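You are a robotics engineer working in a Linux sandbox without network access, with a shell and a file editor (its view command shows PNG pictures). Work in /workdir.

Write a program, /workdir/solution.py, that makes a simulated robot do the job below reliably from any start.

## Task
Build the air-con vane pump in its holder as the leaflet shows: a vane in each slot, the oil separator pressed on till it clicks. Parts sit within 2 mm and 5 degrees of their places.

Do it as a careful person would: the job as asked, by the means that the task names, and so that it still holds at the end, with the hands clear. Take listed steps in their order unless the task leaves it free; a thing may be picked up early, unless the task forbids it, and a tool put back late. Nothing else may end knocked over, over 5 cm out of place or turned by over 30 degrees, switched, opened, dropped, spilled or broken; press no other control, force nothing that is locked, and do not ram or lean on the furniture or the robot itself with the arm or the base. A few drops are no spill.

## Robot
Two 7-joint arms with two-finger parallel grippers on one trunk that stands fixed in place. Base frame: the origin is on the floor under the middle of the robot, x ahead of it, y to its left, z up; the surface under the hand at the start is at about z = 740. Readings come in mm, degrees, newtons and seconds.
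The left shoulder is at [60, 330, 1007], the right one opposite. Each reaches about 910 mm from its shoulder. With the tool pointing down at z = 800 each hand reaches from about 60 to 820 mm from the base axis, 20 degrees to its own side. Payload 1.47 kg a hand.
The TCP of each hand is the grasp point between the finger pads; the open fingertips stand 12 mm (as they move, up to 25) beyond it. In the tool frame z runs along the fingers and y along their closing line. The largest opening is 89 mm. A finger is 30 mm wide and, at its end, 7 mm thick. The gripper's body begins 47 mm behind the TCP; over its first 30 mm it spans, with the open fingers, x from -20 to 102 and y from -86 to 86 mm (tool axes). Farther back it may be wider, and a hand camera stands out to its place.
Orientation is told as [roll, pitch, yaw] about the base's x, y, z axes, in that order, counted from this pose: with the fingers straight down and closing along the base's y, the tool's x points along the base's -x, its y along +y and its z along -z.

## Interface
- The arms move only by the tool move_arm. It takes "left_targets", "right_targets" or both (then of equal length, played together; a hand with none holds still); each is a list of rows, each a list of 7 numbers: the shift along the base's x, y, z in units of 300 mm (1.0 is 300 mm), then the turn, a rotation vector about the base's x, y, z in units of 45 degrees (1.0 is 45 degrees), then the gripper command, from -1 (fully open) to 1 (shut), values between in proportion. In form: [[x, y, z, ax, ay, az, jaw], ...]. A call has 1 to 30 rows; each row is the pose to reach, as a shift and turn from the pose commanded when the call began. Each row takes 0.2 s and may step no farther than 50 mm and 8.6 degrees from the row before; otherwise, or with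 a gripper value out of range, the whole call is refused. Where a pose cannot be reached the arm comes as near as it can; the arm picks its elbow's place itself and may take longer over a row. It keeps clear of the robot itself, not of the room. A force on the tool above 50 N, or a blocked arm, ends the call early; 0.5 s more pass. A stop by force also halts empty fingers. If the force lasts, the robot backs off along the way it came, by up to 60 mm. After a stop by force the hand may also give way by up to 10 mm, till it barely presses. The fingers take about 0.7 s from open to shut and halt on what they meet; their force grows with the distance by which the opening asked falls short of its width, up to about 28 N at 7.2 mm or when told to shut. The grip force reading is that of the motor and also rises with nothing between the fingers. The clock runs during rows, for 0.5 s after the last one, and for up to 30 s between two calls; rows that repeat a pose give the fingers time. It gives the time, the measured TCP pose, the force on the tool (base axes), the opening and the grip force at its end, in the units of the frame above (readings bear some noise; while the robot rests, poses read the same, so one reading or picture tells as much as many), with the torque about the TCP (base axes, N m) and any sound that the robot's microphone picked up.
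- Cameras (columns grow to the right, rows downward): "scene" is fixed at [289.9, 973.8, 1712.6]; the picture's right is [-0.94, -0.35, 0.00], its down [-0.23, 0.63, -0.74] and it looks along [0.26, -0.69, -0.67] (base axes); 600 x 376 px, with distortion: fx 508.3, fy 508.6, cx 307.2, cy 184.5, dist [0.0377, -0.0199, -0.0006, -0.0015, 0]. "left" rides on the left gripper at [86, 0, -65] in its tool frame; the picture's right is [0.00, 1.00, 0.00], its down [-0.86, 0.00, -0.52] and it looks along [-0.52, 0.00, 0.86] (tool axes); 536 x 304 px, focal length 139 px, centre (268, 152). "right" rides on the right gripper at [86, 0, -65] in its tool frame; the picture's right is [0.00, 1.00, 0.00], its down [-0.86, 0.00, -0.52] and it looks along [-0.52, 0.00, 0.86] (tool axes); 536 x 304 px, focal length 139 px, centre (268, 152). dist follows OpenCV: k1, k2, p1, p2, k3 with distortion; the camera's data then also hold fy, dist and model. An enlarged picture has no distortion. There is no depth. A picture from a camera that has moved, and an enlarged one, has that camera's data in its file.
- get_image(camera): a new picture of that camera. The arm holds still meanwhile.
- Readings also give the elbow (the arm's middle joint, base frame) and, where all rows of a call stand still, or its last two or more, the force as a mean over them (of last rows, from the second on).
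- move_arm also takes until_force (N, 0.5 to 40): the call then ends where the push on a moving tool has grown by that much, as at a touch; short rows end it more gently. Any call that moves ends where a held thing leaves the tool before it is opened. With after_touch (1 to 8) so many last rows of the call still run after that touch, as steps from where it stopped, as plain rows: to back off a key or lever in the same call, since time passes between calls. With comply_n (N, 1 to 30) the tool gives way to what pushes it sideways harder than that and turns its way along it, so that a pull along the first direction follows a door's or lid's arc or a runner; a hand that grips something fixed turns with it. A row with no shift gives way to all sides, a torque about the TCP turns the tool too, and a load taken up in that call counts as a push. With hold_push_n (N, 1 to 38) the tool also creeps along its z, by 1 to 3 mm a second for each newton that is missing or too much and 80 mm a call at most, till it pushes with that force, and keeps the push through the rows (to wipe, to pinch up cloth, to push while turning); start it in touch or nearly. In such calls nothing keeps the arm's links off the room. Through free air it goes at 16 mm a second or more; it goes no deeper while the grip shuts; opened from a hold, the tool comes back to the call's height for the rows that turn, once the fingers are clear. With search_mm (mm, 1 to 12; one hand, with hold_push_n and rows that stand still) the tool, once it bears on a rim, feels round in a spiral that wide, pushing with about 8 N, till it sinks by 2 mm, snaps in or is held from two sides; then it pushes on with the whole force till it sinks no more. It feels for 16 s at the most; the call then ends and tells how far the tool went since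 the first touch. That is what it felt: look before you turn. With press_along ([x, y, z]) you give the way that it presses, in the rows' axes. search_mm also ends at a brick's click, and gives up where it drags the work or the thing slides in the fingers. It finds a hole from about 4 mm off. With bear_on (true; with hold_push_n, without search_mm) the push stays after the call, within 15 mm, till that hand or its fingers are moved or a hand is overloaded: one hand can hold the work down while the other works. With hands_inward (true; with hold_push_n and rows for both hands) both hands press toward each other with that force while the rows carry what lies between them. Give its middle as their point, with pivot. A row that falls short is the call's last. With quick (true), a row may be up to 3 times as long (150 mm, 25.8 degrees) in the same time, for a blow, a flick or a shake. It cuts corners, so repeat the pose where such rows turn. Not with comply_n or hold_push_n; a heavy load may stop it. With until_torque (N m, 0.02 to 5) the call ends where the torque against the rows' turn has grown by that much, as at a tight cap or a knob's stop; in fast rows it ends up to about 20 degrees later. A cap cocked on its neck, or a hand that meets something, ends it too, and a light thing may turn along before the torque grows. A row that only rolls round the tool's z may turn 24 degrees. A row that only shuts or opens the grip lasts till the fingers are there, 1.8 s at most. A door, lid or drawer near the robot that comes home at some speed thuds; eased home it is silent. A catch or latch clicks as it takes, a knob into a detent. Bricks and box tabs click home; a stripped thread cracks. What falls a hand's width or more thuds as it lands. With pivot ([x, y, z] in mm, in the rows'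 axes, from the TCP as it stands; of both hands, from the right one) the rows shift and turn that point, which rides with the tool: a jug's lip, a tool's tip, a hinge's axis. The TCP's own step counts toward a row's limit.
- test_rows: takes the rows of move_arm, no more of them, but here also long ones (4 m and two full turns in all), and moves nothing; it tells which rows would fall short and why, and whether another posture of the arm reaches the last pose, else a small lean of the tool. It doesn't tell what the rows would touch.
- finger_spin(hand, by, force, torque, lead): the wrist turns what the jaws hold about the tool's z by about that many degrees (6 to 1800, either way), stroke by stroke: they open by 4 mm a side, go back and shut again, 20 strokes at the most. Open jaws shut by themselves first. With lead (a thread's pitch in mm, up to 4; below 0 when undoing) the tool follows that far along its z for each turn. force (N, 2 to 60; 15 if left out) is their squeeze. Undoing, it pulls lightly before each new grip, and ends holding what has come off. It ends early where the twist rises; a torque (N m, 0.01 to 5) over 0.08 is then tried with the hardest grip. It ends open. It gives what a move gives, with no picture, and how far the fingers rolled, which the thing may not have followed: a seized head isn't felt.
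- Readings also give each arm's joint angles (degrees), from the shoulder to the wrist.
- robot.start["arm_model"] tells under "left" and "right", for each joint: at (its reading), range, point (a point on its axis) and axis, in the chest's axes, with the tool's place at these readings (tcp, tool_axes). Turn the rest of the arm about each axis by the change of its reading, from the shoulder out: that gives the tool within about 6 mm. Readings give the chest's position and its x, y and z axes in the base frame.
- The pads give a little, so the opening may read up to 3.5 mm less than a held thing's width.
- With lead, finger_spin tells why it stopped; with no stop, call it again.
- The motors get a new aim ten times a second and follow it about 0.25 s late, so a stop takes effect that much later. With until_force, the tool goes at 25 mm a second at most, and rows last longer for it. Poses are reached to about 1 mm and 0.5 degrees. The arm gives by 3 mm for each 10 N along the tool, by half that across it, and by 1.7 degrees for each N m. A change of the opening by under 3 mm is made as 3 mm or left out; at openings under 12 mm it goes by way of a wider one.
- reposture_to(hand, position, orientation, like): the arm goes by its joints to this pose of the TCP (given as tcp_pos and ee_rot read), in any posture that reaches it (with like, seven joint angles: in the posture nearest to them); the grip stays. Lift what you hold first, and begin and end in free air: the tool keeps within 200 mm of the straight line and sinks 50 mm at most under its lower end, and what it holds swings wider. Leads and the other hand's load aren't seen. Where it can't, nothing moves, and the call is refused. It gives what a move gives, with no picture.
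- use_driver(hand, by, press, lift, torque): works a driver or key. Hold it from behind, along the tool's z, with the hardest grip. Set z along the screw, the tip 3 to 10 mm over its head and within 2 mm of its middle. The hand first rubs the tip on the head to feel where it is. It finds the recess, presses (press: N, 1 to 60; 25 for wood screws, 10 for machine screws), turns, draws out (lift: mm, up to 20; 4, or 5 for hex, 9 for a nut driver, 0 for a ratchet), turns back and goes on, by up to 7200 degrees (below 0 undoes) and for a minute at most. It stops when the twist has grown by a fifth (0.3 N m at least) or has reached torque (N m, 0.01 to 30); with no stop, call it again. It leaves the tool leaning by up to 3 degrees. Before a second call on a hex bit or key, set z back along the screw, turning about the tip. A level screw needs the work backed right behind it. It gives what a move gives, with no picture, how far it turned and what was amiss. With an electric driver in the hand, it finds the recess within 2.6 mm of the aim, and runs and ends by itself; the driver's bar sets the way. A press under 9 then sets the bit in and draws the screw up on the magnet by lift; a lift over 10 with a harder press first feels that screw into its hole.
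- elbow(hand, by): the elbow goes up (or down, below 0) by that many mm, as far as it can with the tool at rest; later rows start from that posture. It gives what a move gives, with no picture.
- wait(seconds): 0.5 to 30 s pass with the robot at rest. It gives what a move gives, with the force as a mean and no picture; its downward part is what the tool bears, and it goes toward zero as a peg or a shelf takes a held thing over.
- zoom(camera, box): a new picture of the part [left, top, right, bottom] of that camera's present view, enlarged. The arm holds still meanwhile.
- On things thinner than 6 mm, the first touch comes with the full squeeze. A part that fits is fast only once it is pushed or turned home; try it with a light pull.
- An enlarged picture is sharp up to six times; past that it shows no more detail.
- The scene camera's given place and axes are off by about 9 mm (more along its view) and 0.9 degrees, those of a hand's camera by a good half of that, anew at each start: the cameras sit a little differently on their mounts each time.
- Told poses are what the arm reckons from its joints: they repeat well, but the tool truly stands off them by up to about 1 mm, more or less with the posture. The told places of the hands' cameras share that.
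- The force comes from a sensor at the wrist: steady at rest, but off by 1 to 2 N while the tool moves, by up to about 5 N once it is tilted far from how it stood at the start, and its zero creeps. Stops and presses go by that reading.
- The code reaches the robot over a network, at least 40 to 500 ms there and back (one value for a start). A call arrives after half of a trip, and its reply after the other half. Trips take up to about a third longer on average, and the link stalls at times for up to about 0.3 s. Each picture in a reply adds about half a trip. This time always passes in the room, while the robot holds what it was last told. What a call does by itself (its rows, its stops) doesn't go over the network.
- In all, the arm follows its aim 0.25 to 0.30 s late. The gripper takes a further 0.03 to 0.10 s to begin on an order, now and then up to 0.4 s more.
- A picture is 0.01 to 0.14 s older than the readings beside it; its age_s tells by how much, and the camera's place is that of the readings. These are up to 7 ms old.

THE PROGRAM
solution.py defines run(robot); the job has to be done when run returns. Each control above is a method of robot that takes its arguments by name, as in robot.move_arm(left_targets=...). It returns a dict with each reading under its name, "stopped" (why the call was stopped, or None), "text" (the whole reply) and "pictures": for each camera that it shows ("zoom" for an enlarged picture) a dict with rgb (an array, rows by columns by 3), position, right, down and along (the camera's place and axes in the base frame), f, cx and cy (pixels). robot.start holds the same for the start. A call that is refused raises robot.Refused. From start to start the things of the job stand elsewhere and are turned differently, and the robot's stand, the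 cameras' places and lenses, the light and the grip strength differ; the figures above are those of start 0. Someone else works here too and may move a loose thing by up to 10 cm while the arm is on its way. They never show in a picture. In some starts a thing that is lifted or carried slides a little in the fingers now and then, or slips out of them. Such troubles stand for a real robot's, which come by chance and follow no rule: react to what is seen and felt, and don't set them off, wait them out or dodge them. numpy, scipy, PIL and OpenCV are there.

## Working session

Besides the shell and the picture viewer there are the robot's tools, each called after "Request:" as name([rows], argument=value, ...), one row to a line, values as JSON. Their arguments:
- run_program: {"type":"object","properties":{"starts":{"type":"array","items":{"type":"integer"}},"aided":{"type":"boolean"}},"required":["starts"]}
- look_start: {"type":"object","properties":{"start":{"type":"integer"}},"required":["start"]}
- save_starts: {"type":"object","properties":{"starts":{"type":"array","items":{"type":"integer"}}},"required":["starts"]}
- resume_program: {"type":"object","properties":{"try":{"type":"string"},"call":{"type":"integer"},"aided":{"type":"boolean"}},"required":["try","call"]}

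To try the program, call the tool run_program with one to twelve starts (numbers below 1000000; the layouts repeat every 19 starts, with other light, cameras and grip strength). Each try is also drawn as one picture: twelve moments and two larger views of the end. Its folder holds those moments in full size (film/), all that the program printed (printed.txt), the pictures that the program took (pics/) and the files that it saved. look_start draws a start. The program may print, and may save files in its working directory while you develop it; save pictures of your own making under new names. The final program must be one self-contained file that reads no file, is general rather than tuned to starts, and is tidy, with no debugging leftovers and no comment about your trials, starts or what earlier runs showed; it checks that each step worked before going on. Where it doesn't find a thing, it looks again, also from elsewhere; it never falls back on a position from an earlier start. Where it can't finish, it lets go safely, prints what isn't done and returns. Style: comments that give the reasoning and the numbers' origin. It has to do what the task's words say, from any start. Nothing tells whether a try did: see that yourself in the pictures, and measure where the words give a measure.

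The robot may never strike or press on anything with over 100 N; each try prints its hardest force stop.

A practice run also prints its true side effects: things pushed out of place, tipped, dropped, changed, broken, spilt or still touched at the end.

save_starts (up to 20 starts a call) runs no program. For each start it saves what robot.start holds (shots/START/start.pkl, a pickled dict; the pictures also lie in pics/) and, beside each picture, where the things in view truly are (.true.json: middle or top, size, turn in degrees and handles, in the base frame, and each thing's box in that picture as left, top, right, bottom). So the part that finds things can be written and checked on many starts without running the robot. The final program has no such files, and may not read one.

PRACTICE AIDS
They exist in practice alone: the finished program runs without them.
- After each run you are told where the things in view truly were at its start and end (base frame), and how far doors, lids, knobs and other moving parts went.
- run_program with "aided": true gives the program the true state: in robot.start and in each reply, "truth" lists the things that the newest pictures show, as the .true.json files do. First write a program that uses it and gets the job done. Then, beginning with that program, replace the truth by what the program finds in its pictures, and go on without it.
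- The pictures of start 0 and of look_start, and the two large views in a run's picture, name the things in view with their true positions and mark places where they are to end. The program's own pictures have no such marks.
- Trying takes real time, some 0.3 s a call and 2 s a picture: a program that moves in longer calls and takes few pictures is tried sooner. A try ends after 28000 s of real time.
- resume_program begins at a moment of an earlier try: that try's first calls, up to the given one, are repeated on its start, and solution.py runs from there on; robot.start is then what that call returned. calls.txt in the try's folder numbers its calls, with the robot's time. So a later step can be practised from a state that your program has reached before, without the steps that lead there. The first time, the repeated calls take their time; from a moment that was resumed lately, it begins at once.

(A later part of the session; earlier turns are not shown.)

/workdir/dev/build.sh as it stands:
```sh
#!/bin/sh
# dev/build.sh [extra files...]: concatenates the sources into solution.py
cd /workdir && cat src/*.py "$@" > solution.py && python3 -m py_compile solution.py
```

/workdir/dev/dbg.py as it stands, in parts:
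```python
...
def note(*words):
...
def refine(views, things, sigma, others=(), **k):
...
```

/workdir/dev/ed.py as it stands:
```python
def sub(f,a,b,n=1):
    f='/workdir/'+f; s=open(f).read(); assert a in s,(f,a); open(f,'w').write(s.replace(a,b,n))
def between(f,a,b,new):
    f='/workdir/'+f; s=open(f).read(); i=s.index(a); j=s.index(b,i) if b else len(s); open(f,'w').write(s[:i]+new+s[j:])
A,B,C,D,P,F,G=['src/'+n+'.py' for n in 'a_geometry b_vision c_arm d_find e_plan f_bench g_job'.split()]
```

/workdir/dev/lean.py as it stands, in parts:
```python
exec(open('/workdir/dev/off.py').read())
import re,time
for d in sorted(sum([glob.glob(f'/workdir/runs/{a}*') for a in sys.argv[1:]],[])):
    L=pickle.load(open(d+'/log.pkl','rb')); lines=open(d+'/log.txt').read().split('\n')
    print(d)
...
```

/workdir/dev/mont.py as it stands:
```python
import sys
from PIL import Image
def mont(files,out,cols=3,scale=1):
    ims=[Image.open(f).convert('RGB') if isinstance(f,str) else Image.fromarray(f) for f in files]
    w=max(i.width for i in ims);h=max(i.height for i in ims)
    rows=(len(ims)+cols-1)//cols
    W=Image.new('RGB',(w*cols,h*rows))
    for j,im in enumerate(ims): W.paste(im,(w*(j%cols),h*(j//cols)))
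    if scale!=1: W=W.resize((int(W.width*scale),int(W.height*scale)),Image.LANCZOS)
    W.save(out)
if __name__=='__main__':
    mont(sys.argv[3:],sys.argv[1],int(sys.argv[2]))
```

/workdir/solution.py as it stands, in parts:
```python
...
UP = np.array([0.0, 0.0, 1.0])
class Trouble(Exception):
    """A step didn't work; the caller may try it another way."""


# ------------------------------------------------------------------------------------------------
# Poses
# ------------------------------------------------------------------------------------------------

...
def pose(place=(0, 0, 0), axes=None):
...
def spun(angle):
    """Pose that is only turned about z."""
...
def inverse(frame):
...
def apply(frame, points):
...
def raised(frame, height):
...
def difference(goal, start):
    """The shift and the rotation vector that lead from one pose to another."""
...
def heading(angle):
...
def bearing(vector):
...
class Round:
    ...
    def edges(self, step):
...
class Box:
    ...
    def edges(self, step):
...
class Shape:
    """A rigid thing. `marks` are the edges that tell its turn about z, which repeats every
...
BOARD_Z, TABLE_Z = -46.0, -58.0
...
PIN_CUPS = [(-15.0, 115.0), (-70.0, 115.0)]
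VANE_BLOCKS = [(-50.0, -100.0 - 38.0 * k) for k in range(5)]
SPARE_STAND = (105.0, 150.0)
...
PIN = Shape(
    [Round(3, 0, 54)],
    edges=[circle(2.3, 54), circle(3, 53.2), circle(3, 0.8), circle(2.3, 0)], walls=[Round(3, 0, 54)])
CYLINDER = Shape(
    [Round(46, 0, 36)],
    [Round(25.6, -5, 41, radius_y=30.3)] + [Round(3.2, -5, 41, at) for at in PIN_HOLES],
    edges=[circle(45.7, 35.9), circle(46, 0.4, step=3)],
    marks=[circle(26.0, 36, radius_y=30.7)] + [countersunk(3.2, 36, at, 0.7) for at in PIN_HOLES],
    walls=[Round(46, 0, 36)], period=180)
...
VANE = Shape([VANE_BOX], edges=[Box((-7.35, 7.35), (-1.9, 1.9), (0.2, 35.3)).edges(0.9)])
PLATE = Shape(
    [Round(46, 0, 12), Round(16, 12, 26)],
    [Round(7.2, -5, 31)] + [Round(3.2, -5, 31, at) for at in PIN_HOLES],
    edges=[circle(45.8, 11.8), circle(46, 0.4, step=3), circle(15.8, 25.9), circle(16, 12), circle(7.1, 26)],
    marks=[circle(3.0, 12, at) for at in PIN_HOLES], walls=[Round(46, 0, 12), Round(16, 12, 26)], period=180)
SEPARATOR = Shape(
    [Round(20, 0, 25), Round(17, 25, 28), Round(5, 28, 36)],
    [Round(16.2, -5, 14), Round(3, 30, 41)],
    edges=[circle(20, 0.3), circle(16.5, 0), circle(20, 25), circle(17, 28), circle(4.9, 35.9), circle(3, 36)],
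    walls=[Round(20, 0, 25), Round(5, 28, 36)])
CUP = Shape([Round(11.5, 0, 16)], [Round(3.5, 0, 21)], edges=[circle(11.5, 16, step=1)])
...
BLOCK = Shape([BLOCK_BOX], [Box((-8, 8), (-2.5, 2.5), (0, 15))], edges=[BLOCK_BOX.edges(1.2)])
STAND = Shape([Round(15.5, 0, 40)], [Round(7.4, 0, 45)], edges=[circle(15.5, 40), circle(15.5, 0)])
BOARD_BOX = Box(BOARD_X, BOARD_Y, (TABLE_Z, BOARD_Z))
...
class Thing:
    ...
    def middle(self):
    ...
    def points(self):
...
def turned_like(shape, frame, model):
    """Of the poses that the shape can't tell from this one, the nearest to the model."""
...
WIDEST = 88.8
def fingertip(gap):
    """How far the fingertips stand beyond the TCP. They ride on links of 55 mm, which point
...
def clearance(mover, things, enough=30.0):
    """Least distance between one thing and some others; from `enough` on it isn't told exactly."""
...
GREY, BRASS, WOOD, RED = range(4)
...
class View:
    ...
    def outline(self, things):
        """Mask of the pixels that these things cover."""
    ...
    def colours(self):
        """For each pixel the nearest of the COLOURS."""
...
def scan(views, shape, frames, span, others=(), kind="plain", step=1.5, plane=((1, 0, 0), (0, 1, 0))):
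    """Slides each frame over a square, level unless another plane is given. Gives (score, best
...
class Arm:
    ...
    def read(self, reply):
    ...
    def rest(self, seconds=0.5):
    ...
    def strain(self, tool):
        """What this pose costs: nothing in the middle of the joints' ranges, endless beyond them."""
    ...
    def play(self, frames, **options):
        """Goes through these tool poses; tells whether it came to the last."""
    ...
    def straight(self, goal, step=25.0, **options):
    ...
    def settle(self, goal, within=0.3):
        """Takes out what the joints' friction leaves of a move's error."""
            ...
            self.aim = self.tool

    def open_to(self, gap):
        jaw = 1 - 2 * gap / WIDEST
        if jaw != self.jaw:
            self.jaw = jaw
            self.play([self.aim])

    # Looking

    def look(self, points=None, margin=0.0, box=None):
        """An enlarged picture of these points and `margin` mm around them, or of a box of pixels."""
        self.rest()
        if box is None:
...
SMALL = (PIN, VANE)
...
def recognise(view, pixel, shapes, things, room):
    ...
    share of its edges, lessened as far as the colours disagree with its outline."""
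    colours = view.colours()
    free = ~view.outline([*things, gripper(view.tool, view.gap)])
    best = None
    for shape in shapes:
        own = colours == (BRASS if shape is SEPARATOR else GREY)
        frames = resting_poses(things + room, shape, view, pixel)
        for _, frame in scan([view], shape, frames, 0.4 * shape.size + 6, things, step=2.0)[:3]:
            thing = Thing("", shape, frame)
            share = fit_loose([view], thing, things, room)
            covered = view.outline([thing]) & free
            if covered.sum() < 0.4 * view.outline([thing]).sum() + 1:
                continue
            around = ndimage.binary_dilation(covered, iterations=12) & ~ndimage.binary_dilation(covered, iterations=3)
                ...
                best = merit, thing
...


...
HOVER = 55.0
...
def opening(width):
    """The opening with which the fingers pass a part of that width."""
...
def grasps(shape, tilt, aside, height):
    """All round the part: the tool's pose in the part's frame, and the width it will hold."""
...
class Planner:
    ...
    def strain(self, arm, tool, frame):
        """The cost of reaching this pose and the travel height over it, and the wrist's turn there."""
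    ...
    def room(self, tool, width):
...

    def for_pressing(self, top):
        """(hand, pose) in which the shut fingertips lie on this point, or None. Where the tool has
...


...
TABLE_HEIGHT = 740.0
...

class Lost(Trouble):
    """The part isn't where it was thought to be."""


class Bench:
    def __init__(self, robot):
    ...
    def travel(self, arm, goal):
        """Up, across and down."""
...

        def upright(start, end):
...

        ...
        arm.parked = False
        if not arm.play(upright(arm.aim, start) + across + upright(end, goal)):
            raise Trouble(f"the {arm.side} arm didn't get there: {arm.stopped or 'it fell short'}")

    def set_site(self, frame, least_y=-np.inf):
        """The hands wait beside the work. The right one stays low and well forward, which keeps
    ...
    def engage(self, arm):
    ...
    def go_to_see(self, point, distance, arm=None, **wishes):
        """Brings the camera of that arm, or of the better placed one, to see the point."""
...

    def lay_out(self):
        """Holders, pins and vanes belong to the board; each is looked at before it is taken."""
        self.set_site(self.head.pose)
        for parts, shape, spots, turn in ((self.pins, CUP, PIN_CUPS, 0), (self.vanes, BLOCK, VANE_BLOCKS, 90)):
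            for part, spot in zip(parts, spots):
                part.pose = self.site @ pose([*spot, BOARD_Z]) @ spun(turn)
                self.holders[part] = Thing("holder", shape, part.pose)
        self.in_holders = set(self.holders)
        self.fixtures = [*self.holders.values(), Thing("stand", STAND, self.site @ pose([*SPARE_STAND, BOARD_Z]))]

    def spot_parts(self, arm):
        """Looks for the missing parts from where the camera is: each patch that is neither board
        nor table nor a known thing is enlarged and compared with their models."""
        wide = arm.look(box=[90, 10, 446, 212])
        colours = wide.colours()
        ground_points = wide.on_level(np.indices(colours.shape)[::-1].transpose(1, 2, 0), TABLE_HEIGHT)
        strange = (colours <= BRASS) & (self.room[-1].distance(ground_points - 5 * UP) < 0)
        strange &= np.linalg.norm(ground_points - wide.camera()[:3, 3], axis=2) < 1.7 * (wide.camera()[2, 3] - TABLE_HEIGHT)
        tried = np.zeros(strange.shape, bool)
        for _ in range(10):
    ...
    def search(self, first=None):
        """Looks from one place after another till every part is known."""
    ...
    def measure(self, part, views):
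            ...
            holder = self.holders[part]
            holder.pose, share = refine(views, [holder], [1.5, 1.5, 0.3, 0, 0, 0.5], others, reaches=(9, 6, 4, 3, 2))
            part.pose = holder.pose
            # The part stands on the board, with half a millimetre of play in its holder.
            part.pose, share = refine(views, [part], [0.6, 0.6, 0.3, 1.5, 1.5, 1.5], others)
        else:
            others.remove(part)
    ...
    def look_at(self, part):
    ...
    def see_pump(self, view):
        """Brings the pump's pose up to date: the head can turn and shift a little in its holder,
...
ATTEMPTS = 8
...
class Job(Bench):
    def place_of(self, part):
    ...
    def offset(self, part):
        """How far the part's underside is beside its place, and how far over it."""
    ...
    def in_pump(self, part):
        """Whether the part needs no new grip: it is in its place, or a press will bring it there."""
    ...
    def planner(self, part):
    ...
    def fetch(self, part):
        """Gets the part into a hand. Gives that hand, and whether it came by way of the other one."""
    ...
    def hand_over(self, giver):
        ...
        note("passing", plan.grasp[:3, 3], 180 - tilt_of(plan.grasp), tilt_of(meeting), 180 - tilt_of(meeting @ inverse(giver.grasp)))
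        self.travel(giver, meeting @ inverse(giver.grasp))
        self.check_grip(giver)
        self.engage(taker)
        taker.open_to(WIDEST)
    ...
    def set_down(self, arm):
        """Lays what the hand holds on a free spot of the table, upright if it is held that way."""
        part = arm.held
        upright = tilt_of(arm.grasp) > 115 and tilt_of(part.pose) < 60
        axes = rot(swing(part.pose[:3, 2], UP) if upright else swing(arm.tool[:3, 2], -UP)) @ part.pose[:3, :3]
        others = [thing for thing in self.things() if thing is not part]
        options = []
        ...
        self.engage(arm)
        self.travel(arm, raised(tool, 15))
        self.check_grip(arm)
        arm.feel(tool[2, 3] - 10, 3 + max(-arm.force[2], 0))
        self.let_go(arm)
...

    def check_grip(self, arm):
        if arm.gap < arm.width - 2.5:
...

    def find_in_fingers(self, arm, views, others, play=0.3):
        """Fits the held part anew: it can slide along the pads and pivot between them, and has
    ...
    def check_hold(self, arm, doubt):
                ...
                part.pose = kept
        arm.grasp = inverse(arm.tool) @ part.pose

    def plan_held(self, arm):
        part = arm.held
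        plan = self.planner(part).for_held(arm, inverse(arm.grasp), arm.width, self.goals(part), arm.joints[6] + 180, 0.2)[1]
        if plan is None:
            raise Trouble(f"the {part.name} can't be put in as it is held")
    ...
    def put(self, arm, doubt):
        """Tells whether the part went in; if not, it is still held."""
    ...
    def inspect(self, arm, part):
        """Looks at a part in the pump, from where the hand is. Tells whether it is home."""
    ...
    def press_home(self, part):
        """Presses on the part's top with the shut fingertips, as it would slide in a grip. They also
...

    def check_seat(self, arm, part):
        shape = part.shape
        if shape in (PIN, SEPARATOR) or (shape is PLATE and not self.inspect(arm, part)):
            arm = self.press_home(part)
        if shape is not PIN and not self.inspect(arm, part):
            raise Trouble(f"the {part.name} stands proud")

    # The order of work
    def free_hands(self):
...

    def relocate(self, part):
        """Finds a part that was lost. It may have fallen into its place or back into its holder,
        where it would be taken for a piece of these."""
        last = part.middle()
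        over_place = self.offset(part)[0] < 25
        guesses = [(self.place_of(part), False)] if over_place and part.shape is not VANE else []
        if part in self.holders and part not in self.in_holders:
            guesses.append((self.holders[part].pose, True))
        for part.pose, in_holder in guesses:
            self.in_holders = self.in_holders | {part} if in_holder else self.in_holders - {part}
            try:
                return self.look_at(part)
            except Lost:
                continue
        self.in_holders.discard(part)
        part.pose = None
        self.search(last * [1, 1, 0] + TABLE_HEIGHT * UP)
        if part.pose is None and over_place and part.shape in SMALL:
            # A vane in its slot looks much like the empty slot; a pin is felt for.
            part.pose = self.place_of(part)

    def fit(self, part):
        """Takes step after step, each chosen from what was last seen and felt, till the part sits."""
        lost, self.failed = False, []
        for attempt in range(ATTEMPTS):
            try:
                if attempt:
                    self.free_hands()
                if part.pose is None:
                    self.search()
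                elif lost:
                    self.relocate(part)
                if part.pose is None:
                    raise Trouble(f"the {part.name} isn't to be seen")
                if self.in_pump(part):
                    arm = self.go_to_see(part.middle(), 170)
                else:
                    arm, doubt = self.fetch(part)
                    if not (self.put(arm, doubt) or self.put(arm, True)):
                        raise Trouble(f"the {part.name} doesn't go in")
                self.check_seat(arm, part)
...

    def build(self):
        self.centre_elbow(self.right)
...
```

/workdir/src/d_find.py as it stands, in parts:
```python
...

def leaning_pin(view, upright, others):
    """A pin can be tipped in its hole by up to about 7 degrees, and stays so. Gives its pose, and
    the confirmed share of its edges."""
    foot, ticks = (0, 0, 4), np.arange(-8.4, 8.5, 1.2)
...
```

View /workdir/dev/a.png

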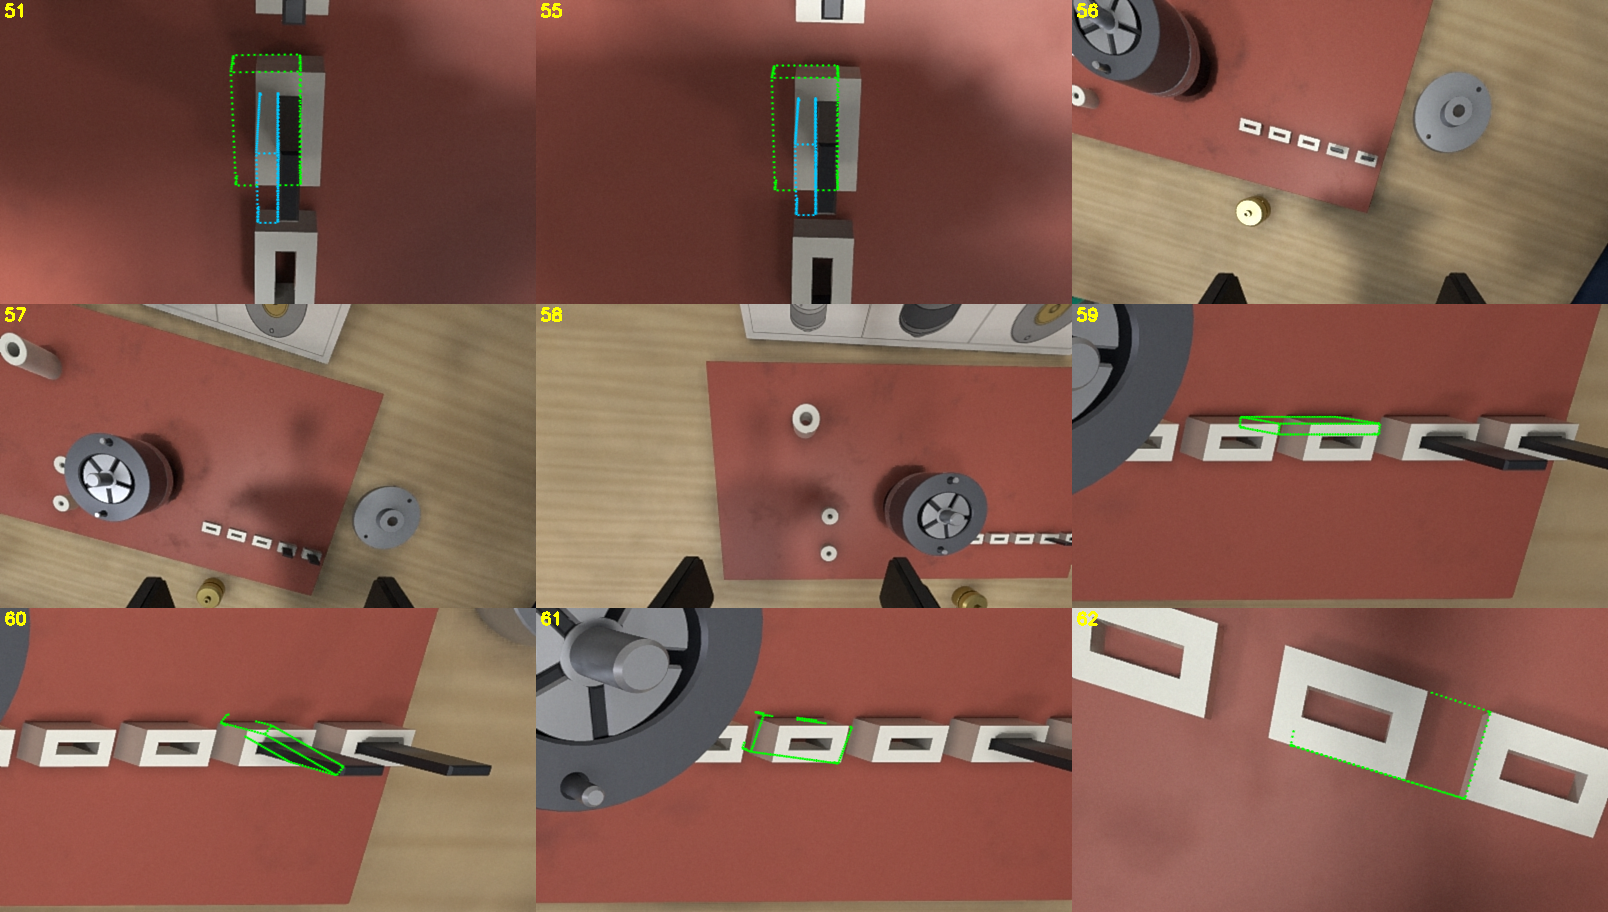

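```bash
cd /workdir && cat > /tmp/e2.py <<'EOF'
exec(open('/workdir/dev/ed.py').read())
s=open('/workdir/'+D).read(); i=s.index('\n\ndef leaning_pin'); open('/workdir/dev/leanfn.py','w').write(s[i:]); open('/workdir/'+D,'w').write(s[:i])
sub(A,'''STAND = Shape(''','''ROW_BOXES = [Box((-13.1, 13.1), (-7.1, 7.1), (0, 10), pose([*spot, BOARD_Z]) @ spun(90)) for spot in VANE_BLOCKS]
ROW = Shape(ROW_BOXES, edges=[box.edges(2) for box in ROW_BOXES])
STAND = Shape(''')
between(F,'    def lay_out(self):','    def spot_parts','''    def lay_out(self):
        """Holders, pins and vanes belong to the board; each is looked at before it is taken. The
        head may be turned a little in its holder, so the row of vane blocks gives the heading."""
        row = Thing("", ROW, self.head.pose)
        view = self.go_to_see(row.middle(), 230).look(row.points(), 14)
        row.pose = scan([view], ROW, [row.pose @ spun(angle) for angle in np.arange(-5, 5.1, 0.4)], 2, step=1.0)[0][1]
        row.pose, share = refine([view], [row], [0.5, 0.5, 0, 0, 0, 0.5], reaches=(4, 3, 2, 1.5), pivot=(0, 0, 0))
        note("row", difference(row.pose, self.head.pose), bearing(row.pose[:3, 0]), share)
        if share < 0.3:
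            raise Trouble("the vanes' blocks aren't to be seen")
        self.set_site(row.pose)
        for parts, shape, spots, turn in ((self.pins, CUP, PIN_CUPS, 0), (self.vanes, BLOCK, VANE_BLOCKS, 90)):
            for part, spot in zip(parts, spots):
                part.pose = self.site @ pose([*spot, BOARD_Z]) @ spun(turn)
                self.holders[part] = Thing("holder", shape, part.pose)
        self.in_holders = set(self.holders)
        self.fixtures = [*self.holders.values(), Thing("stand", STAND, self.site @ pose([*SPARE_STAND, BOARD_Z]))]

''')
sub(F,'''            holder.pose, share = refine(views, [holder], [1.5, 1.5, 0.3, 0, 0, 0.5], others, reaches=(9, 6, 4, 3, 2))
''','''            part.pose = holder.pose
            part.pose = holder.pose = scan(views, holder.shape, [holder.pose], 5, [part], step=1.0)[0][1]
            holder.pose, share = refine(views, [holder], [1, 1, 0.3, 0, 0, 0.7], others)
''')
sub(D,'''    colours = view.colours()
    free =''','''    colours, grey = view.colours(), view.rgb.mean(axis=2)
    free =''')
sub(D,'''        own = colours == (BRASS if shape is SEPARATOR else GREY)
''','''        own = colours == (BRASS if shape is SEPARATOR else GREY)
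        if shape is VANE:
            own &= grey < np.median(grey)
''')
sub(D,'''            if covered.sum() < 0.4 * view.outline([thing]).sum() + 1:
''','''            if covered.sum() < 0.4 * view.outline([thing]).sum() + 1 or clearance(thing, things) < -2.5:
''')
# grip check right where the travel stops
between(G,'    def check_grip(self, arm):','    def find_in_fingers','')
s=open('/workdir/'+G).read()
import re
s=re.sub(r'self\.check_grip\((\w+)\)',r'\1.check_grip()',s); open('/workdir/'+G,'w').write(s)
sub(C,'''    # Looking
''','''    def check_grip(self):
        if self.held and self.gap < self.width - 2.5:
            part, self.held = self.held, None
            raise Lost(f"the {part.name} has slipped out of the fingers")

    # Looking
''')
between(F,'class Lost(Trouble):','class Bench:','')
sub(A,'''    """A step didn't work; the caller may try it another way."""
''','''    """A step didn't work; the caller may try it another way."""


class Lost(Trouble):
    """The part isn't where it was thought to be."""
''')
sub(F,'''        if not arm.play(upright(arm.aim, start) + across + upright(end, goal)):
            raise''','''        arrived = arm.play(upright(arm.aim, start) + across + upright(end, goal))
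        arm.check_grip()
        if not arrived:
            raise''')
sub(G,'''        self.travel(giver, meeting @ inverse(giver.grasp))
        giver.check_grip()
''','''        self.travel(giver, meeting @ inverse(giver.grasp))
''')
sub(G,'''        self.travel(arm, raised(tool, 15))
        arm.check_grip()
''','''        self.travel(arm, raised(tool, 15))
''')
sub(G,'''        arm.check_grip()
        part = arm.held
        view = arm.look(part.points(), 12)
''','''        part = arm.held
        view = arm.look(part.points(), 12)
        arm.check_grip()
''')
sub(G,'''        arm.grasp = inverse(arm.tool) @ part.pose

    def plan_held''','''        arm.grasp = inverse(arm.tool) @ part.pose
        # The cylinder hangs beside the fingers, and tips unless they reach 12 mm down its wall.
        if shape is CYLINDER and apply(inverse(arm.grasp), [0, 0, fingertip(arm.gap)])[2] > 36 - 12:
            raise Trouble("the cylinder has slid down in the fingers")

    def plan_held''')
# straightening
sub(P,'''    def for_pressing(self, top):''','''    def for_straightening(self):
        """(hand, two grasps) that take a seated pin along most of its length, crosswise, or None."""
        options = []
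        for arm in self.arms:
            cheapest = [(np.inf, None, 0)] * 24
            for tilt in (0, 8, -8, 16, -16, 24, -24):
                for k, (grasp, width) in enumerate(grasps(PIN, tilt, -0.25 * tilt, 22 + 0.25 * abs(tilt))):
                    cost, turn = self.strain(arm, self.part.pose @ grasp, self.part.pose)
                    if cost + abs(tilt) < cheapest[k][0] and self.room(self.part.pose @ grasp, width) > 3:
                        cheapest[k] = cost + abs(tilt), grasp, turn
            for k, side in itertools.product(range(24), (6, -6)):
                (cost, first, turn), (next_cost, second, next_turn) = cheapest[k], cheapest[(k + side) % 24]
                turning = abs(turn - arm.joints[6] - 180) + abs(next_turn - turn)
                options.append((cost + next_cost + 10 * arm.parked + 0.03 * turning, arm, (first, second)))
        cost, *best = min(options, key=lambda option: option[0])
        return best if cost < np.inf else None

    def for_pressing(self, top):''')
sub(G,'''    def check_seat(self, arm, part):
        shape = part.shape
        if shape in (PIN, SEPARATOR) or (shape is PLATE and not self.inspect(arm, part)):
            arm = self.press_home(part)
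        if shape is not PIN and not self.inspect(arm, part):
            raise Trouble(f"the {part.name} stands proud")
''','''    def straighten(self, pin):
        """A seated pin can lean by several degrees, and then misses its hole in the cylinder. The
        flat pads set it upright along their closing line, so it is squeezed twice, crosswise."""
        found = self.planner(pin).for_straightening()
        if found is None:
            raise Trouble(f"no hand gets round the {pin.name}")
        arm, both = found
        self.engage(arm)
        for grasp in both:
            self.travel(arm, raised(self.place_of(pin) @ grasp, HOVER))
            arm.open_to(30)
            self.see_pump(arm.look(self.head.points(), 14))
            tool = turned_like(PIN, self.place_of(pin), pin.pose) @ grasp
            if not arm.straight(tool, step=5, until_force=3):
                raise Trouble(f"the fingers met something on their way to the {pin.name}")
            arm.settle(tool)
            arm.open_to(0)
            arm.rest()
            note("squeezed", arm.gap, arm.force, difference(arm.tool, tool))
            there = arm.gap > 3
            arm.open_to(opening(arm.gap))
            arm.straight(raised(tool, HOVER), step=12)
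            if not there:
                raise Trouble(f"the {pin.name} isn't in its hole")
        arm.open_to(WIDEST)

    def check_seat(self, arm, part):
        shape = part.shape
        if shape in (PIN, SEPARATOR) or (shape is PLATE and not self.inspect(arm, part)):
            arm = self.press_home(part)
        if shape is PIN:
            self.straighten(part)
        elif not self.inspect(arm, part):
            raise Trouble(f"the {part.name} stands proud")
''')
between(G,'    def relocate(self, part):','    def build(self):','''    def relocate(self, part):
        """Finds a part that was lost. It may have fallen into its place or back into its holder,
        where it would be taken for a piece of these."""
        last, over_place = part.pose, self.offset(part)[0] < 25
        guesses = [(self.place_of(part), False)] if over_place and part.shape is not VANE else []
        if part in self.holders:
            guesses.append((self.holders[part].pose, True))
        for part.pose, in_holder in guesses:
            self.in_holders = self.in_holders | {part} if in_holder else self.in_holders - {part}
            try:
                return self.look_at(part)
            except Lost:
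                continue
        self.in_holders.discard(part)
        part.pose = None
        self.search(last[:3, 3] * [1, 1, 0] + TABLE_HEIGHT * UP)
        if part.pose is None and over_place and part.shape in SMALL:
            # A vane in its slot looks much like the empty slot; a pin is felt for.
            part.pose = self.place_of(part)
        elif part.pose is None:
            part.pose = last
            raise Lost(f"the {part.name} isn't to be seen")

    def fit(self, part):
        """Takes step after step, each chosen from what was last seen and felt, till the part sits."""
        lost, pushed_pins, self.failed = False, False, []
        for attempt in range(ATTEMPTS):
            try:
                if attempt:
                    self.free_hands()
                if part.pose is None:
                    self.search()
                    if part.pose is None:
                        raise Trouble(f"the {part.name} isn't to be seen")
                elif lost:
                    self.relocate(part)
                    lost = False
                if self.in_pump(part):
                    arm = self.go_to_see(part.middle(), 170)
                else:
                    for pin in self.pins * pushed_pins:
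                        self.straighten(pin)
                    arm, doubt = self.fetch(part)
                    pushed_pins = part is self.cylinder
                    if not (self.put(arm, doubt) or self.put(arm, True)):
                        raise Trouble(f"the {part.name} doesn't go in")
                self.check_seat(arm, part)
                self.fitted.append(part)
                return
            except Trouble as trouble:
                note("TROUBLE", trouble)
                lost |= isinstance(trouble, Lost)
        raise Trouble(f"the {part.name} couldn't be fitted")

''')
EOF
python3 /tmp/e2.py && sed -i "s#^exec(open('/workdir/dev/off.py').read())\$#exec(open('/workdir/dev/off.py').read());exec(open('/workdir/dev/leanfn.py').read())#" dev/lean.py && dev/build.sh dev/dbg.py && python3 -c "
import ast;ast.parse(open('solution.py').read())"
```

```text
(no output)
```

```bash
cd /workdir && python3 - <<'EOF'
exec(open('/workdir/dev/ed.py').read())
sub(G,'''        found = self.planner(pin).for_straightening()
''','''        pin.pose = self.place_of(pin)
        found = self.planner(pin).for_straightening()
''')
sub(G,"tool = turned_like(PIN, self.place_of(pin), pin.pose) @ grasp","tool = self.place_of(pin) @ grasp")
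sub(G,'''                    for pin in self.pins * pushed_pins:
                        self.straighten(pin)
''','''                    for pin in self.pins if pushed_pins else []:
                        self.straighten(pin)
''')
EOF
dev/build.sh dev/dbg.py; cat > dev/log.sh <<'EOF'
#!/bin/bash
# log.sh RUN [pattern]: troubles and odd lines
for d in /workdir/runs/$1*; do echo "== $(basename $d)"; grep -E "${2:-TROUBLE|   #|Traceback|end;|passing|offered}" $d/log.txt | cut -c1-${3:-200}; done
EOF
chmod +x dev/log.sh
```

```text
(no output)
```

Request:
run_program(starts=[58,69,70,66,72])

```text
start 58: the program ran to its end; ended at 803 s after 535 calls; force stops 0; side effects: none; picture: runs/017_start58/film.png
truly, at the start (base frame, mm): dowel pin middle [627.0, 205.0, 779.0], turned -90.0 degrees; dowel pin middle [682.0, 205.0, 779.0], turned -90.0 degrees; oval-bore cylinder middle [735.0, 358.0, 770.0], turned 78.0 degrees; slotted rotor middle [844.0, 243.0, 799.0], turned 30.0 degrees; sliding vane middle [647.0, -10.0, 770.0], turned -90.0 degrees; sliding vane middle [647.0, -48.0, 770.0], turned -90.0 degrees; sliding vane middle [647.0, -86.0, 770.0], turned -90.0 degrees; sliding vane middle [647.0, -124.0, 770.0], turned -90.0 degrees; sliding vane middle [647.0, -162.0, 770.0], turned -90.0 degrees; compressor rear plate middle [819.0, -8.0, 765.0], turned -149.0 degrees; oil separator middle [614.0, -252.0, 758.0], turned 45.0 degrees
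truly, at the end (base frame, mm): oval-bore cylinder middle [697.0, 90.0, 816.0], turned 90.0 degrees; slotted rotor middle [697.0, 90.0, 805.0], turned 53.0 degrees; sliding vane middle [707.0, 104.0, 816.0], turned -127.0 degrees; sliding vane middle [686.0, 106.0, 816.0], turned -55.0 degrees; sliding vane middle [679.0, 85.0, 816.0], turned 17.0 degrees; sliding vane middle [697.0, 72.0, 816.0], turned -91.0 degrees; sliding vane middle [647.0, -162.0, 770.0], turned -90.0 degrees; compressor rear plate middle [819.0, -8.0, 765.0], turned -149.0 degrees; oil separator middle [614.0, -252.0, 758.0], turned 45.0 degrees
Stopped: the vane 4 couldn't be fitted.
Not fitted: vane 4, vane 5, rear plate, oil separator.

start 69: the program ran to its end; ended at 805 s after 516 calls; force stops 0; side effects: none; picture: runs/017_start69/film.png
truly, at the start (base frame, mm): dowel pin middle [527.0, 155.0, 779.0], turned -90.0 degrees; dowel pin middle [582.0, 155.0, 779.0], turned -90.0 degrees; oval-bore cylinder middle [461.0, 64.0, 767.0], turned -60.0 degrees; slotted rotor middle [733.0, 204.0, 799.0], turned -131.0 degrees; sliding vane middle [547.0, -60.0, 770.0], turned -90.0 degrees; sliding vane middle [547.0, -98.0, 770.0], turned -90.0 degrees; sliding vane middle [547.0, -136.0, 770.0], turned -90.0 degrees; sliding vane middle [547.0, -174.0, 770.0], turned -90.0 degrees; sliding vane middle [547.0, -212.0, 770.0], turned -90.0 degrees; compressor rear plate middle [472.0, -130.0, 764.0], turned 17.0 degrees; oil separator middle [647.0, 138.0, 770.0], turned 167.0 degrees; compressor front head middle [597.0, 40.0, 776.0], turned -90.0 degrees; red work board middle [627.0, 40.0, 766.0], turned -90.0 degrees
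truly, at the end (base frame, mm): oval-bore cylinder middle [597.0, 40.0, 816.0], turned -91.0 degrees; slotted rotor middle [597.0, 40.0, 805.0], turned -161.0 degrees; sliding vane middle [607.0, 54.0, 816.0], turned -124.0 degrees; sliding vane middle [587.0, 53.0, 816.0], turned -53.0 degrees; sliding vane middle [581.0, 34.0, 816.0], turned -161.0 degrees; sliding vane middle [598.0, 23.0, 816.0], turned -89.0 degrees; compressor rear plate middle [472.0, -130.0, 764.0], turned 17.0 degrees; oil separator middle [647.0, 138.0, 770.0], turned 167.0 degrees; yellow patch lead middle [555.0, 790.0, 742.0]; compressor front head middle [597.0, 40.0, 776.0], turned -91.0 degrees; yellow banana plug middle [688.0, 764.0, 746.0], turned 90.0 degrees; red work board middle [627.0, 40.0, 766.0], turned -90.0 degrees
Stopped: the vane 5 couldn't be fitted.
Not fitted: vane 5, rear plate, oil separator.

start 70: the program ran to its end; ended at 1479 s after 1031 calls; force stops 0; side effects: none; picture: runs/017_start70/film.png
truly, at the start (base frame, mm): dowel pin middle [527.0, 205.0, 779.0], turned -90.0 degrees; dowel pin middle [582.0, 205.0, 779.0], turned -90.0 degrees; oval-bore cylinder middle [459.0, 308.0, 767.0], turned 160.0 degrees; slotted rotor middle [687.0, 137.0, 799.0], turned 75.0 degrees; sliding vane middle [547.0, -10.0, 770.0], turned -90.0 degrees; sliding vane middle [547.0, -48.0, 770.0], turned -90.0 degrees; sliding vane middle [547.0, -86.0, 770.0], turned -90.0 degrees; sliding vane middle [547.0, -124.0, 770.0], turned -90.0 degrees; sliding vane middle [547.0, -162.0, 770.0], turned -90.0 degrees; compressor rear plate middle [633.0, -141.0, 765.0], turned -97.0 degrees; oil separator middle [400.0, -103.0, 758.0],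 turned -58.0 degrees; compressor front head middle [597.0, 90.0, 776.0], turned -90.0 degrees; red work board middle [627.0, 90.0, 766.0], turned -90.0 degrees
truly, at the end (base frame, mm): dowel pin middle [635.0, 90.0, 816.0], turned -89.0 degrees; oval-bore cylinder middle [597.0, 89.0, 816.0], turned 90.0 degrees; slotted rotor middle [597.0, 90.0, 805.0], turned 55.0 degrees; sliding vane middle [614.0, 85.0, 816.0], turned -17.0 degrees; sliding vane middle [608.0, 105.0, 816.0], turned -125.0 degrees; sliding vane middle [587.0, 103.0, 816.0], turned -53.0 degrees; sliding vane middle [581.0, 84.0, 816.0], turned 19.0 degrees; sliding vane middle [597.0, 73.0, 816.0], turned -89.0 degrees; compressor rear plate middle [597.0, 90.0, 847.0], turned -90.0 degrees; oil separator middle [597.0, 90.0, 864.0], turned -113.0 degrees; compressor front head middle [597.0, 90.0, 776.0], turned -90.0 degrees; yellow patch lead middle [555.0, 840.0, 742.0]; red work board middle [627.0, 90.0, 766.0], turned -90.0 degrees
Stopped: the oil separator couldn't be fitted.
Not fitted: oil separator.

start 66: the program ran to its end; ended at 877 s after 543 calls; force stops 0; side effects: none; picture: runs/017_start66/film.png
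truly, at the start (base frame, mm): dowel pin middle [627.0, 255.0, 779.0], turned -90.0 degrees; dowel pin middle [682.0, 255.0, 779.0], turned -90.0 degrees; oval-bore cylinder middle [690.0, 362.0, 770.0], turned 137.0 degrees; slotted rotor middle [825.0, 347.0, 799.0], turned 126.0 degrees; sliding vane middle [647.0, 40.0, 770.0], turned -90.0 degrees; sliding vane middle [647.0, 2.0, 770.0], turned -90.0 degrees; sliding vane middle [647.0, -36.0, 770.0], turned -90.0 degrees; sliding vane middle [647.0, -74.0, 770.0], turned -90.0 degrees; sliding vane middle [647.0, -112.0, 770.0], turned -90.0 degrees; compressor rear plate middle [727.0, -200.0, 753.0], turned -120.0 degrees; oil separator middle [538.0, 21.0, 758.0], turned -48.0 degrees
truly, at the end (base frame, mm): oval-bore cylinder middle [697.0, 140.0, 816.0], turned 89.0 degrees; slotted rotor middle [697.0, 140.0, 805.0], turned -163.0 degrees; compressor rear plate middle [727.0, -200.0, 753.0], turned -120.0 degrees; oil separator middle [538.0, 21.0, 758.0], turned -48.0 degrees
Stopped: the vane 5 couldn't be fitted.
Not fitted: vane 5, rear plate, oil separator.

start 72: the program ran to its end; ended at 798 s after 508 calls; force stops 0; side effects: none; picture: runs/017_start72/film.png
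truly, at the start (base frame, mm): dowel pin middle [577.0, 105.0, 779.0], turned -90.0 degrees; dowel pin middle [632.0, 105.0, 779.0], turned -90.0 degrees; oval-bore cylinder middle [492.0, 170.0, 765.0], turned -14.0 degrees; slotted rotor middle [773.0, -143.0, 799.0], turned -107.0 degrees; sliding vane middle [597.0, -110.0, 770.0], turned -90.0 degrees; sliding vane middle [597.0, -148.0, 770.0], turned -90.0 degrees; sliding vane middle [597.0, -186.0, 770.0], turned -90.0 degrees; sliding vane middle [597.0, -224.0, 770.0], turned -90.0 degrees; sliding vane middle [597.0, -262.0, 770.0], turned -90.0 degrees; compressor rear plate middle [733.0, -303.0, 762.0], turned 26.0 degrees; oil separator middle [480.0, -179.0, 758.0], turned -18.0 degrees; compressor front head middle [647.0, -10.0, 776.0], turned -90.0 degrees; red work board middle [677.0, -10.0, 766.0], turned -90.0 degrees
truly, at the end (base frame, mm): oval-bore cylinder middle [648.0, -10.0, 816.0], turned -89.0 degrees; slotted rotor middle [647.0, -10.0, 805.0], turned -87.0 degrees; sliding vane middle [636.0, 4.0, 816.0], turned -50.0 degrees; sliding vane middle [631.0, -16.0, 816.0], turned -159.0 degrees; sliding vane middle [648.0, -27.0, 816.0], turned -87.0 degrees; sliding vane middle [664.0, -14.0, 816.0], turned -16.0 degrees; compressor rear plate middle [733.0, -303.0, 762.0], turned 26.0 degrees; oil separator middle [480.0, -179.0, 758.0], turned -18.0 degrees; yellow patch lead middle [605.0, 740.0, 742.0]; compressor front head middle [647.0, -10.0, 776.0], turned -89.0 degrees; yellow banana plug middle [738.0, 714.0, 746.0], turned 90.0 degrees
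Stopped: the vane 5 couldn't be fitted.
Not fitted: vane 5, rear plate, oil separator.
```

```bash
cd /workdir && dev/log.sh 017 "TROUBLE|   #|Traceback|end;|passing|offered|squeezed| row " 180
```

```text
== 017_start58
[70s c45 v15] row [ 0.37  0.02  0.    0.    0.   -0.08] -0.04 0.76
[177s c116 v27] squeezed 5.70 [-0.1  0.1  0.6] [ 0.55  0.46  0.52 -0.29 -0.08 -0.25]
[194s c128 v28] squeezed 5.70 [-0.1  1.1  0.4] [-0.    0.32  0.24 -0.17  0.25 -0.12]
[266s c184 v33] squeezed 6.10 [-0.4  0.1  0.2] [ 0.24 -0.63 -0.18 -0.6   0.3  -0.04]
[282s c196 v34] squeezed 6.10 [-0.6 -0.1  0.1] [ 0.15 -0.33 -0.37 -0.1   0.2  -0.03]
[464s c325 v54]    # move_arm stopped in row 5 (left hand): the held thing left the tool; the commanded pose is now the measured one
[464s c325 v54] TROUBLE the vane 2 has slipped out of the fingers
[607s c420 v68] TROUBLE the vane 4 stands proud
[638s c438 v70] TROUBLE the fingers didn't shut on the vane 4
[668s c455 v72] TROUBLE the fingers didn't shut on the vane 4
[694s c471 v74] TROUBLE the fingers didn't shut on the vane 4
[709s c480 v76] TROUBLE the vane 4 isn't where it was
[733s c496 v78] TROUBLE the fingers didn't shut on the vane 4
[766s c516 v80] TROUBLE the fingers didn't shut on the vane 4
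[798s c534 v82] TROUBLE the fingers didn't shut on the vane 4
[803s c535 v82] end; cpu 90.57 elbow min y -361.90
== 017_start66
[77s c46 v15] row [ 0.7   0.06  0.    0.    0.   -0.19] -0.12 0.74
[186s c115 v27] squeezed 6.10 [ 0.9 -0.4 -0.3] [ 0.34  0.55 -0.36 -0.14  0.04 -0.04]
[203s c127 v28] squeezed 6.10 [ 1.2 -0.1  0. ] [-0.61  0.65 -0.02  0.1  -0.17 -0.29]
[275s c180 v33] squeezed 5.60 [ 1.   0.2 -0.2] [ 0.02  0.13  0.33  0.    0.   -0.13]
[290s c190 v34] squeezed 5.60 [-0.2 -1.3 -0.2] [-0.23 -0.04  0.16  0.17 -0.27  0.02]
[358s c238 v41] TROUBLE the fingers didn't shut on the rotor
[387s c257 v45] passing [ -2.17   3.75 107.29] 32.00 51.41 46.95
[429s c264 v47] offered [ 1.13  0.07  1.21  0.63 -0.35 -0.41] 0.65
[670s c414 v67]    # move_arm the right forearm leant on something, up to 32 N stopped in row 23 (right hand): the arm was blocked (forearm on something outside); the commanded pos
[670s c414 v67] TROUBLE the right arm didn't get there: stopped in row 23 (right hand): the arm was blocked (forearm on something outside); the commanded pose is now the measured o
[734s c460 v74] TROUBLE the vane 5 stands proud
[768s c478 v76] TROUBLE the fingers didn't shut on the vane 5
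[795s c495 v78] TROUBLE the fingers didn't shut on the vane 5
[820s c512 v80] TROUBLE the fingers didn't shut on the vane 5
[838s c522 v82] TROUBLE the vane 5 isn't where it was
[850s c528 v83]    # move_arm the right forearm leant on something, up to 45 N hardest press of base, trunk or arm so far: 44 N stopped in row 10 (right hand): the arm was blocked 
[850s c528 v83] TROUBLE the right arm didn't get there: stopped in row 10 (right hand): the arm was blocked (forearm on something outside); the commanded pose is now the measured o
[852s c529 v83]    # move_arm hardest press of base, trunk or arm so far: 44 N
[854s c530 v83]    # reposture_to hardest press of base, trunk or arm so far: 44 N
[861s c531 v83]    # move_arm hardest press of base, trunk or arm so far: 44 N
[862s c532 v83]    # wait hardest press of base, trunk or arm so far: 44 N
[864s c534 v84]    # move_arm hardest press of base, trunk or arm so far: 44 N
[865s c535 v84]    # move_arm hardest press of base, trunk or arm so far: 44 N
[866s c536 v84]    # move_arm hardest press of base, trunk or arm so far: 44 N
[867s c537 v84]    # move_arm hardest press of base, trunk or arm so far: 44 N
[868s c538 v84]    # move_arm hardest press of base, trunk or arm so far: 44 N
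[869s c539 v84]    # move_arm hardest press of base, trunk or arm so far: 44 N
[870s c540 v84]    # move_arm hardest press of base, trunk or arm so far: 44 N
[871s c541 v84]    # wait hardest press of base, trunk or arm so far: 44 N
[872s c542 v84]    # move_arm hardest press of base, trunk or arm so far: 44 N
[872s c542 v84] TROUBLE the fingers didn't shut on the vane 5
[877s c543 v84]    # move_arm hardest press of base, trunk or arm so far: 44 N
[877s c543 v84] end; cpu 121.12 elbow min y -364.00
== 017_start69
[81s c46 v15] row [0.33 0.06 0.   0.   0.   0.07] -0.19 0.78
[185s c114 v26] squeezed 6.00 [ 0.1 -0.2  0.1] [ 0.89  0.57 -0.33 -0.17 -0.1   0.05]
[201s c126 v27] squeezed 6.00 [ 0.  -0.3  0.2] [-0.08  0.    0.38 -0.22 -0.01  0.06]
[298s c198 v35] squeezed 6.00 [0.2 0.  0.2] [-0.47 -0.21 -0.52 -0.05 -0.22 -0.  ]
[315s c210 v36] squeezed 6.00 [-0.3  0.   0. ] [ 0.64  0.54  0.57 -0.27 -0.17  0.03]
[612s c409 v64]    # move_arm stopped in row 5 (right hand): the held thing left the tool; the commanded pose is now the measured one
[612s c409 v64] TROUBLE the vane 5 has slipped out of the fingers
[662s c443 v69] TROUBLE the vane 5 stands proud
[691s c460 v71] TROUBLE the fingers didn't shut on the vane 5
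[708s c468 v73] TROUBLE the vane 5 isn't where it was
[722s c475 v75] TROUBLE the vane 5 isn't where it was
[740s c482 v77] TROUBLE the vane 5 isn't where it was
[766s c498 v79] TROUBLE the fingers didn't shut on the vane 5
[800s c515 v81] TROUBLE the fingers didn't shut on the vane 5
[805s c516 v81] end; cpu 118.24 elbow min y -377.00
== 017_start70
[78s c47 v15] row [-0.44  0.57  0.    0.    0.   -0.14] 0.29 0.62
[184s c120 v29] squeezed 5.60 [0.7 0.  0.7] [ 0.34  0.03 -0.19 -0.1   0.1  -0.29]
[199s c132 v30] squeezed 5.60 [-1.3 -0.3  0.5] [-0.16  0.42 -0.83 -0.2   0.2  -0.2 ]
[272s c190 v35] squeezed 5.60 [-2.6  0.2  0.9] [-0.67 -1.   -0.1  -0.2   0.3  -0.13]
[288s c202 v36] squeezed 5.60 [-0.6  0.1  0.4] [-0.54  0.25  0.88 -0.    0.1   0.17]
[583s c421 v67] TROUBLE the vane 3 doesn't go in
[789s c569 v89] passing [ 0.    0.   28.09] 0.00 74.10 74.10
[808s c576 v91] offered [ 1.12 -1.76 -1.2  -0.33 -0.86  0.12] 0.44
[869s c616 v94]    # move_arm heard: snap
[874s c621 v95] TROUBLE the oil separator isn't in its place
[962s c681 v113] TROUBLE the oil separator isn't to be seen
[1052s c741 v131] TROUBLE the oil separator isn't to be seen
[1136s c798 v148] TROUBLE the oil separator isn't to be seen
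[1223s c856 v166] TROUBLE the oil separator isn't to be seen
[1307s c914 v184] TROUBLE the oil separator isn't to be seen
[1390s c972 v201] TROUBLE the oil separator isn't to be seen
[1476s c1030 v218] TROUBLE the oil separator isn't to be seen
[1479s c1031 v218] end; cpu 167.83 elbow min y -350.10
== 017_start72
[79s c47 v15] row [-0.74  0.14  0.    0.    0.   -0.09] 0.28 0.82
[188s c114 v25] squeezed 5.90 [-0.6  0.1  0.2] [-0.02 -0.49 -0.51 -0.07  0.12 -0.14]
[205s c126 v26] squeezed 5.50 [ 0.8 -0.3 -0.2] [-0.46 -0.58 -0.46 -0.12 -0.07 -0.16]
[274s c181 v31] squeezed 5.90 [-0.3  0.2  0.6] [ 0.3  -0.72  0.03  0.32  0.02  0.1 ]
[290s c193 v32] squeezed 5.90 [0.6 0.7 0. ] [-0.35  0.72  0.05  0.02  0.1  -0.12]
[633s c426 v67] TROUBLE the vane 5 stands proud
[663s c443 v69] TROUBLE the fingers didn't shut on the vane 5
[683s c451 v71] TROUBLE the vane 5 isn't where it was
[701s c458 v73] TROUBLE the vane 5 isn't where it was
[728s c474 v75] TROUBLE the fingers didn't shut on the vane 5
[747s c482 v77] TROUBLE the vane 5 isn't where it was
[778s c498 v79] TROUBLE the fingers didn't shut on the vane 5
[794s c507 v81] TROUBLE the vane 5 isn't where it was
[798s c508 v81] end; cpu 121.66 elbow min y -396.00
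```

```bash
cd /workdir && dev/log.sh 017 "\] vane " 80 | tr '\n' ';' | sed 's/==/\n==/g'; cat > /tmp/m.py <<'EOF'
exec(open('/workdir/dev/off.py').read())
ims=[]
for a in sys.argv[1:]:
    r,i=a.split(':'); L=pickle.load(open(glob.glob(f'/workdir/runs/{r}*')[0]+'/log.pkl','rb'))
    for k in i.split(','):
        im=L[int(k)]['pic']['rgb'].copy(); cv2.putText(im,r[-2:]+':'+k,(4,16),0,.55,(255,255,0),2); ims.append(im)
mont(ims,'/workdir/dev/a.png',3,1)
EOF
cp /tmp/m.py dev/raw.py; python3 dev/raw.py 017_start58:68 017_start66:74 017_start69:69 017_start72:67 017_start70:95,94
```

```text
== 017_start58;[442s c313 v53] vane 123.67 27.00 369;[511s c356 v59] vane 154.50 27.33 399;[556s c386 v63] vane 36.67 18.83 175;[607s c420 v68] vane 67.00 57.33 523;
== 017_start66;[515s c319 v54] vane 41.42 25.33 156;[557s c347 v58] vane 47.00 22.67 133;[605s c376 v62] vane 51.33 21.67 141;[734s c460 v74] vane 89.00 111.00 137;
== 017_start69;[467s c310 v51] vane 86.00 33.00 323;[510s c340 v55] vane 122.67 22.67 385;[550s c369 v59] vane 190.50 44.67 379;[589s c397 v63] vane 95.08 53.00 148;[662s c443 v69] vane 27.00 33.67 158;
== 017_start70;[431s c309 v53] vane 88.67 41.33 311;[508s c357 v61] vane 115.33 19.33 312;[644s c463 v73] vane 65.75 26.67 172;[689s c493 v77] vane 72.67 36.00 161;[729s c523 v81] vane 59.00 36.17 420;
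== 017_start72;[430s c288 v46] vane 132.33 25.67 417;[500s c336 v54] vane 208.00 46.67 489;[538s c365 v58] vane 95.67 53.33 156;[592s c398 v63] vane 58.17 34.33 158;[633s c426 v67] vane 79.50 123.67 127;
```

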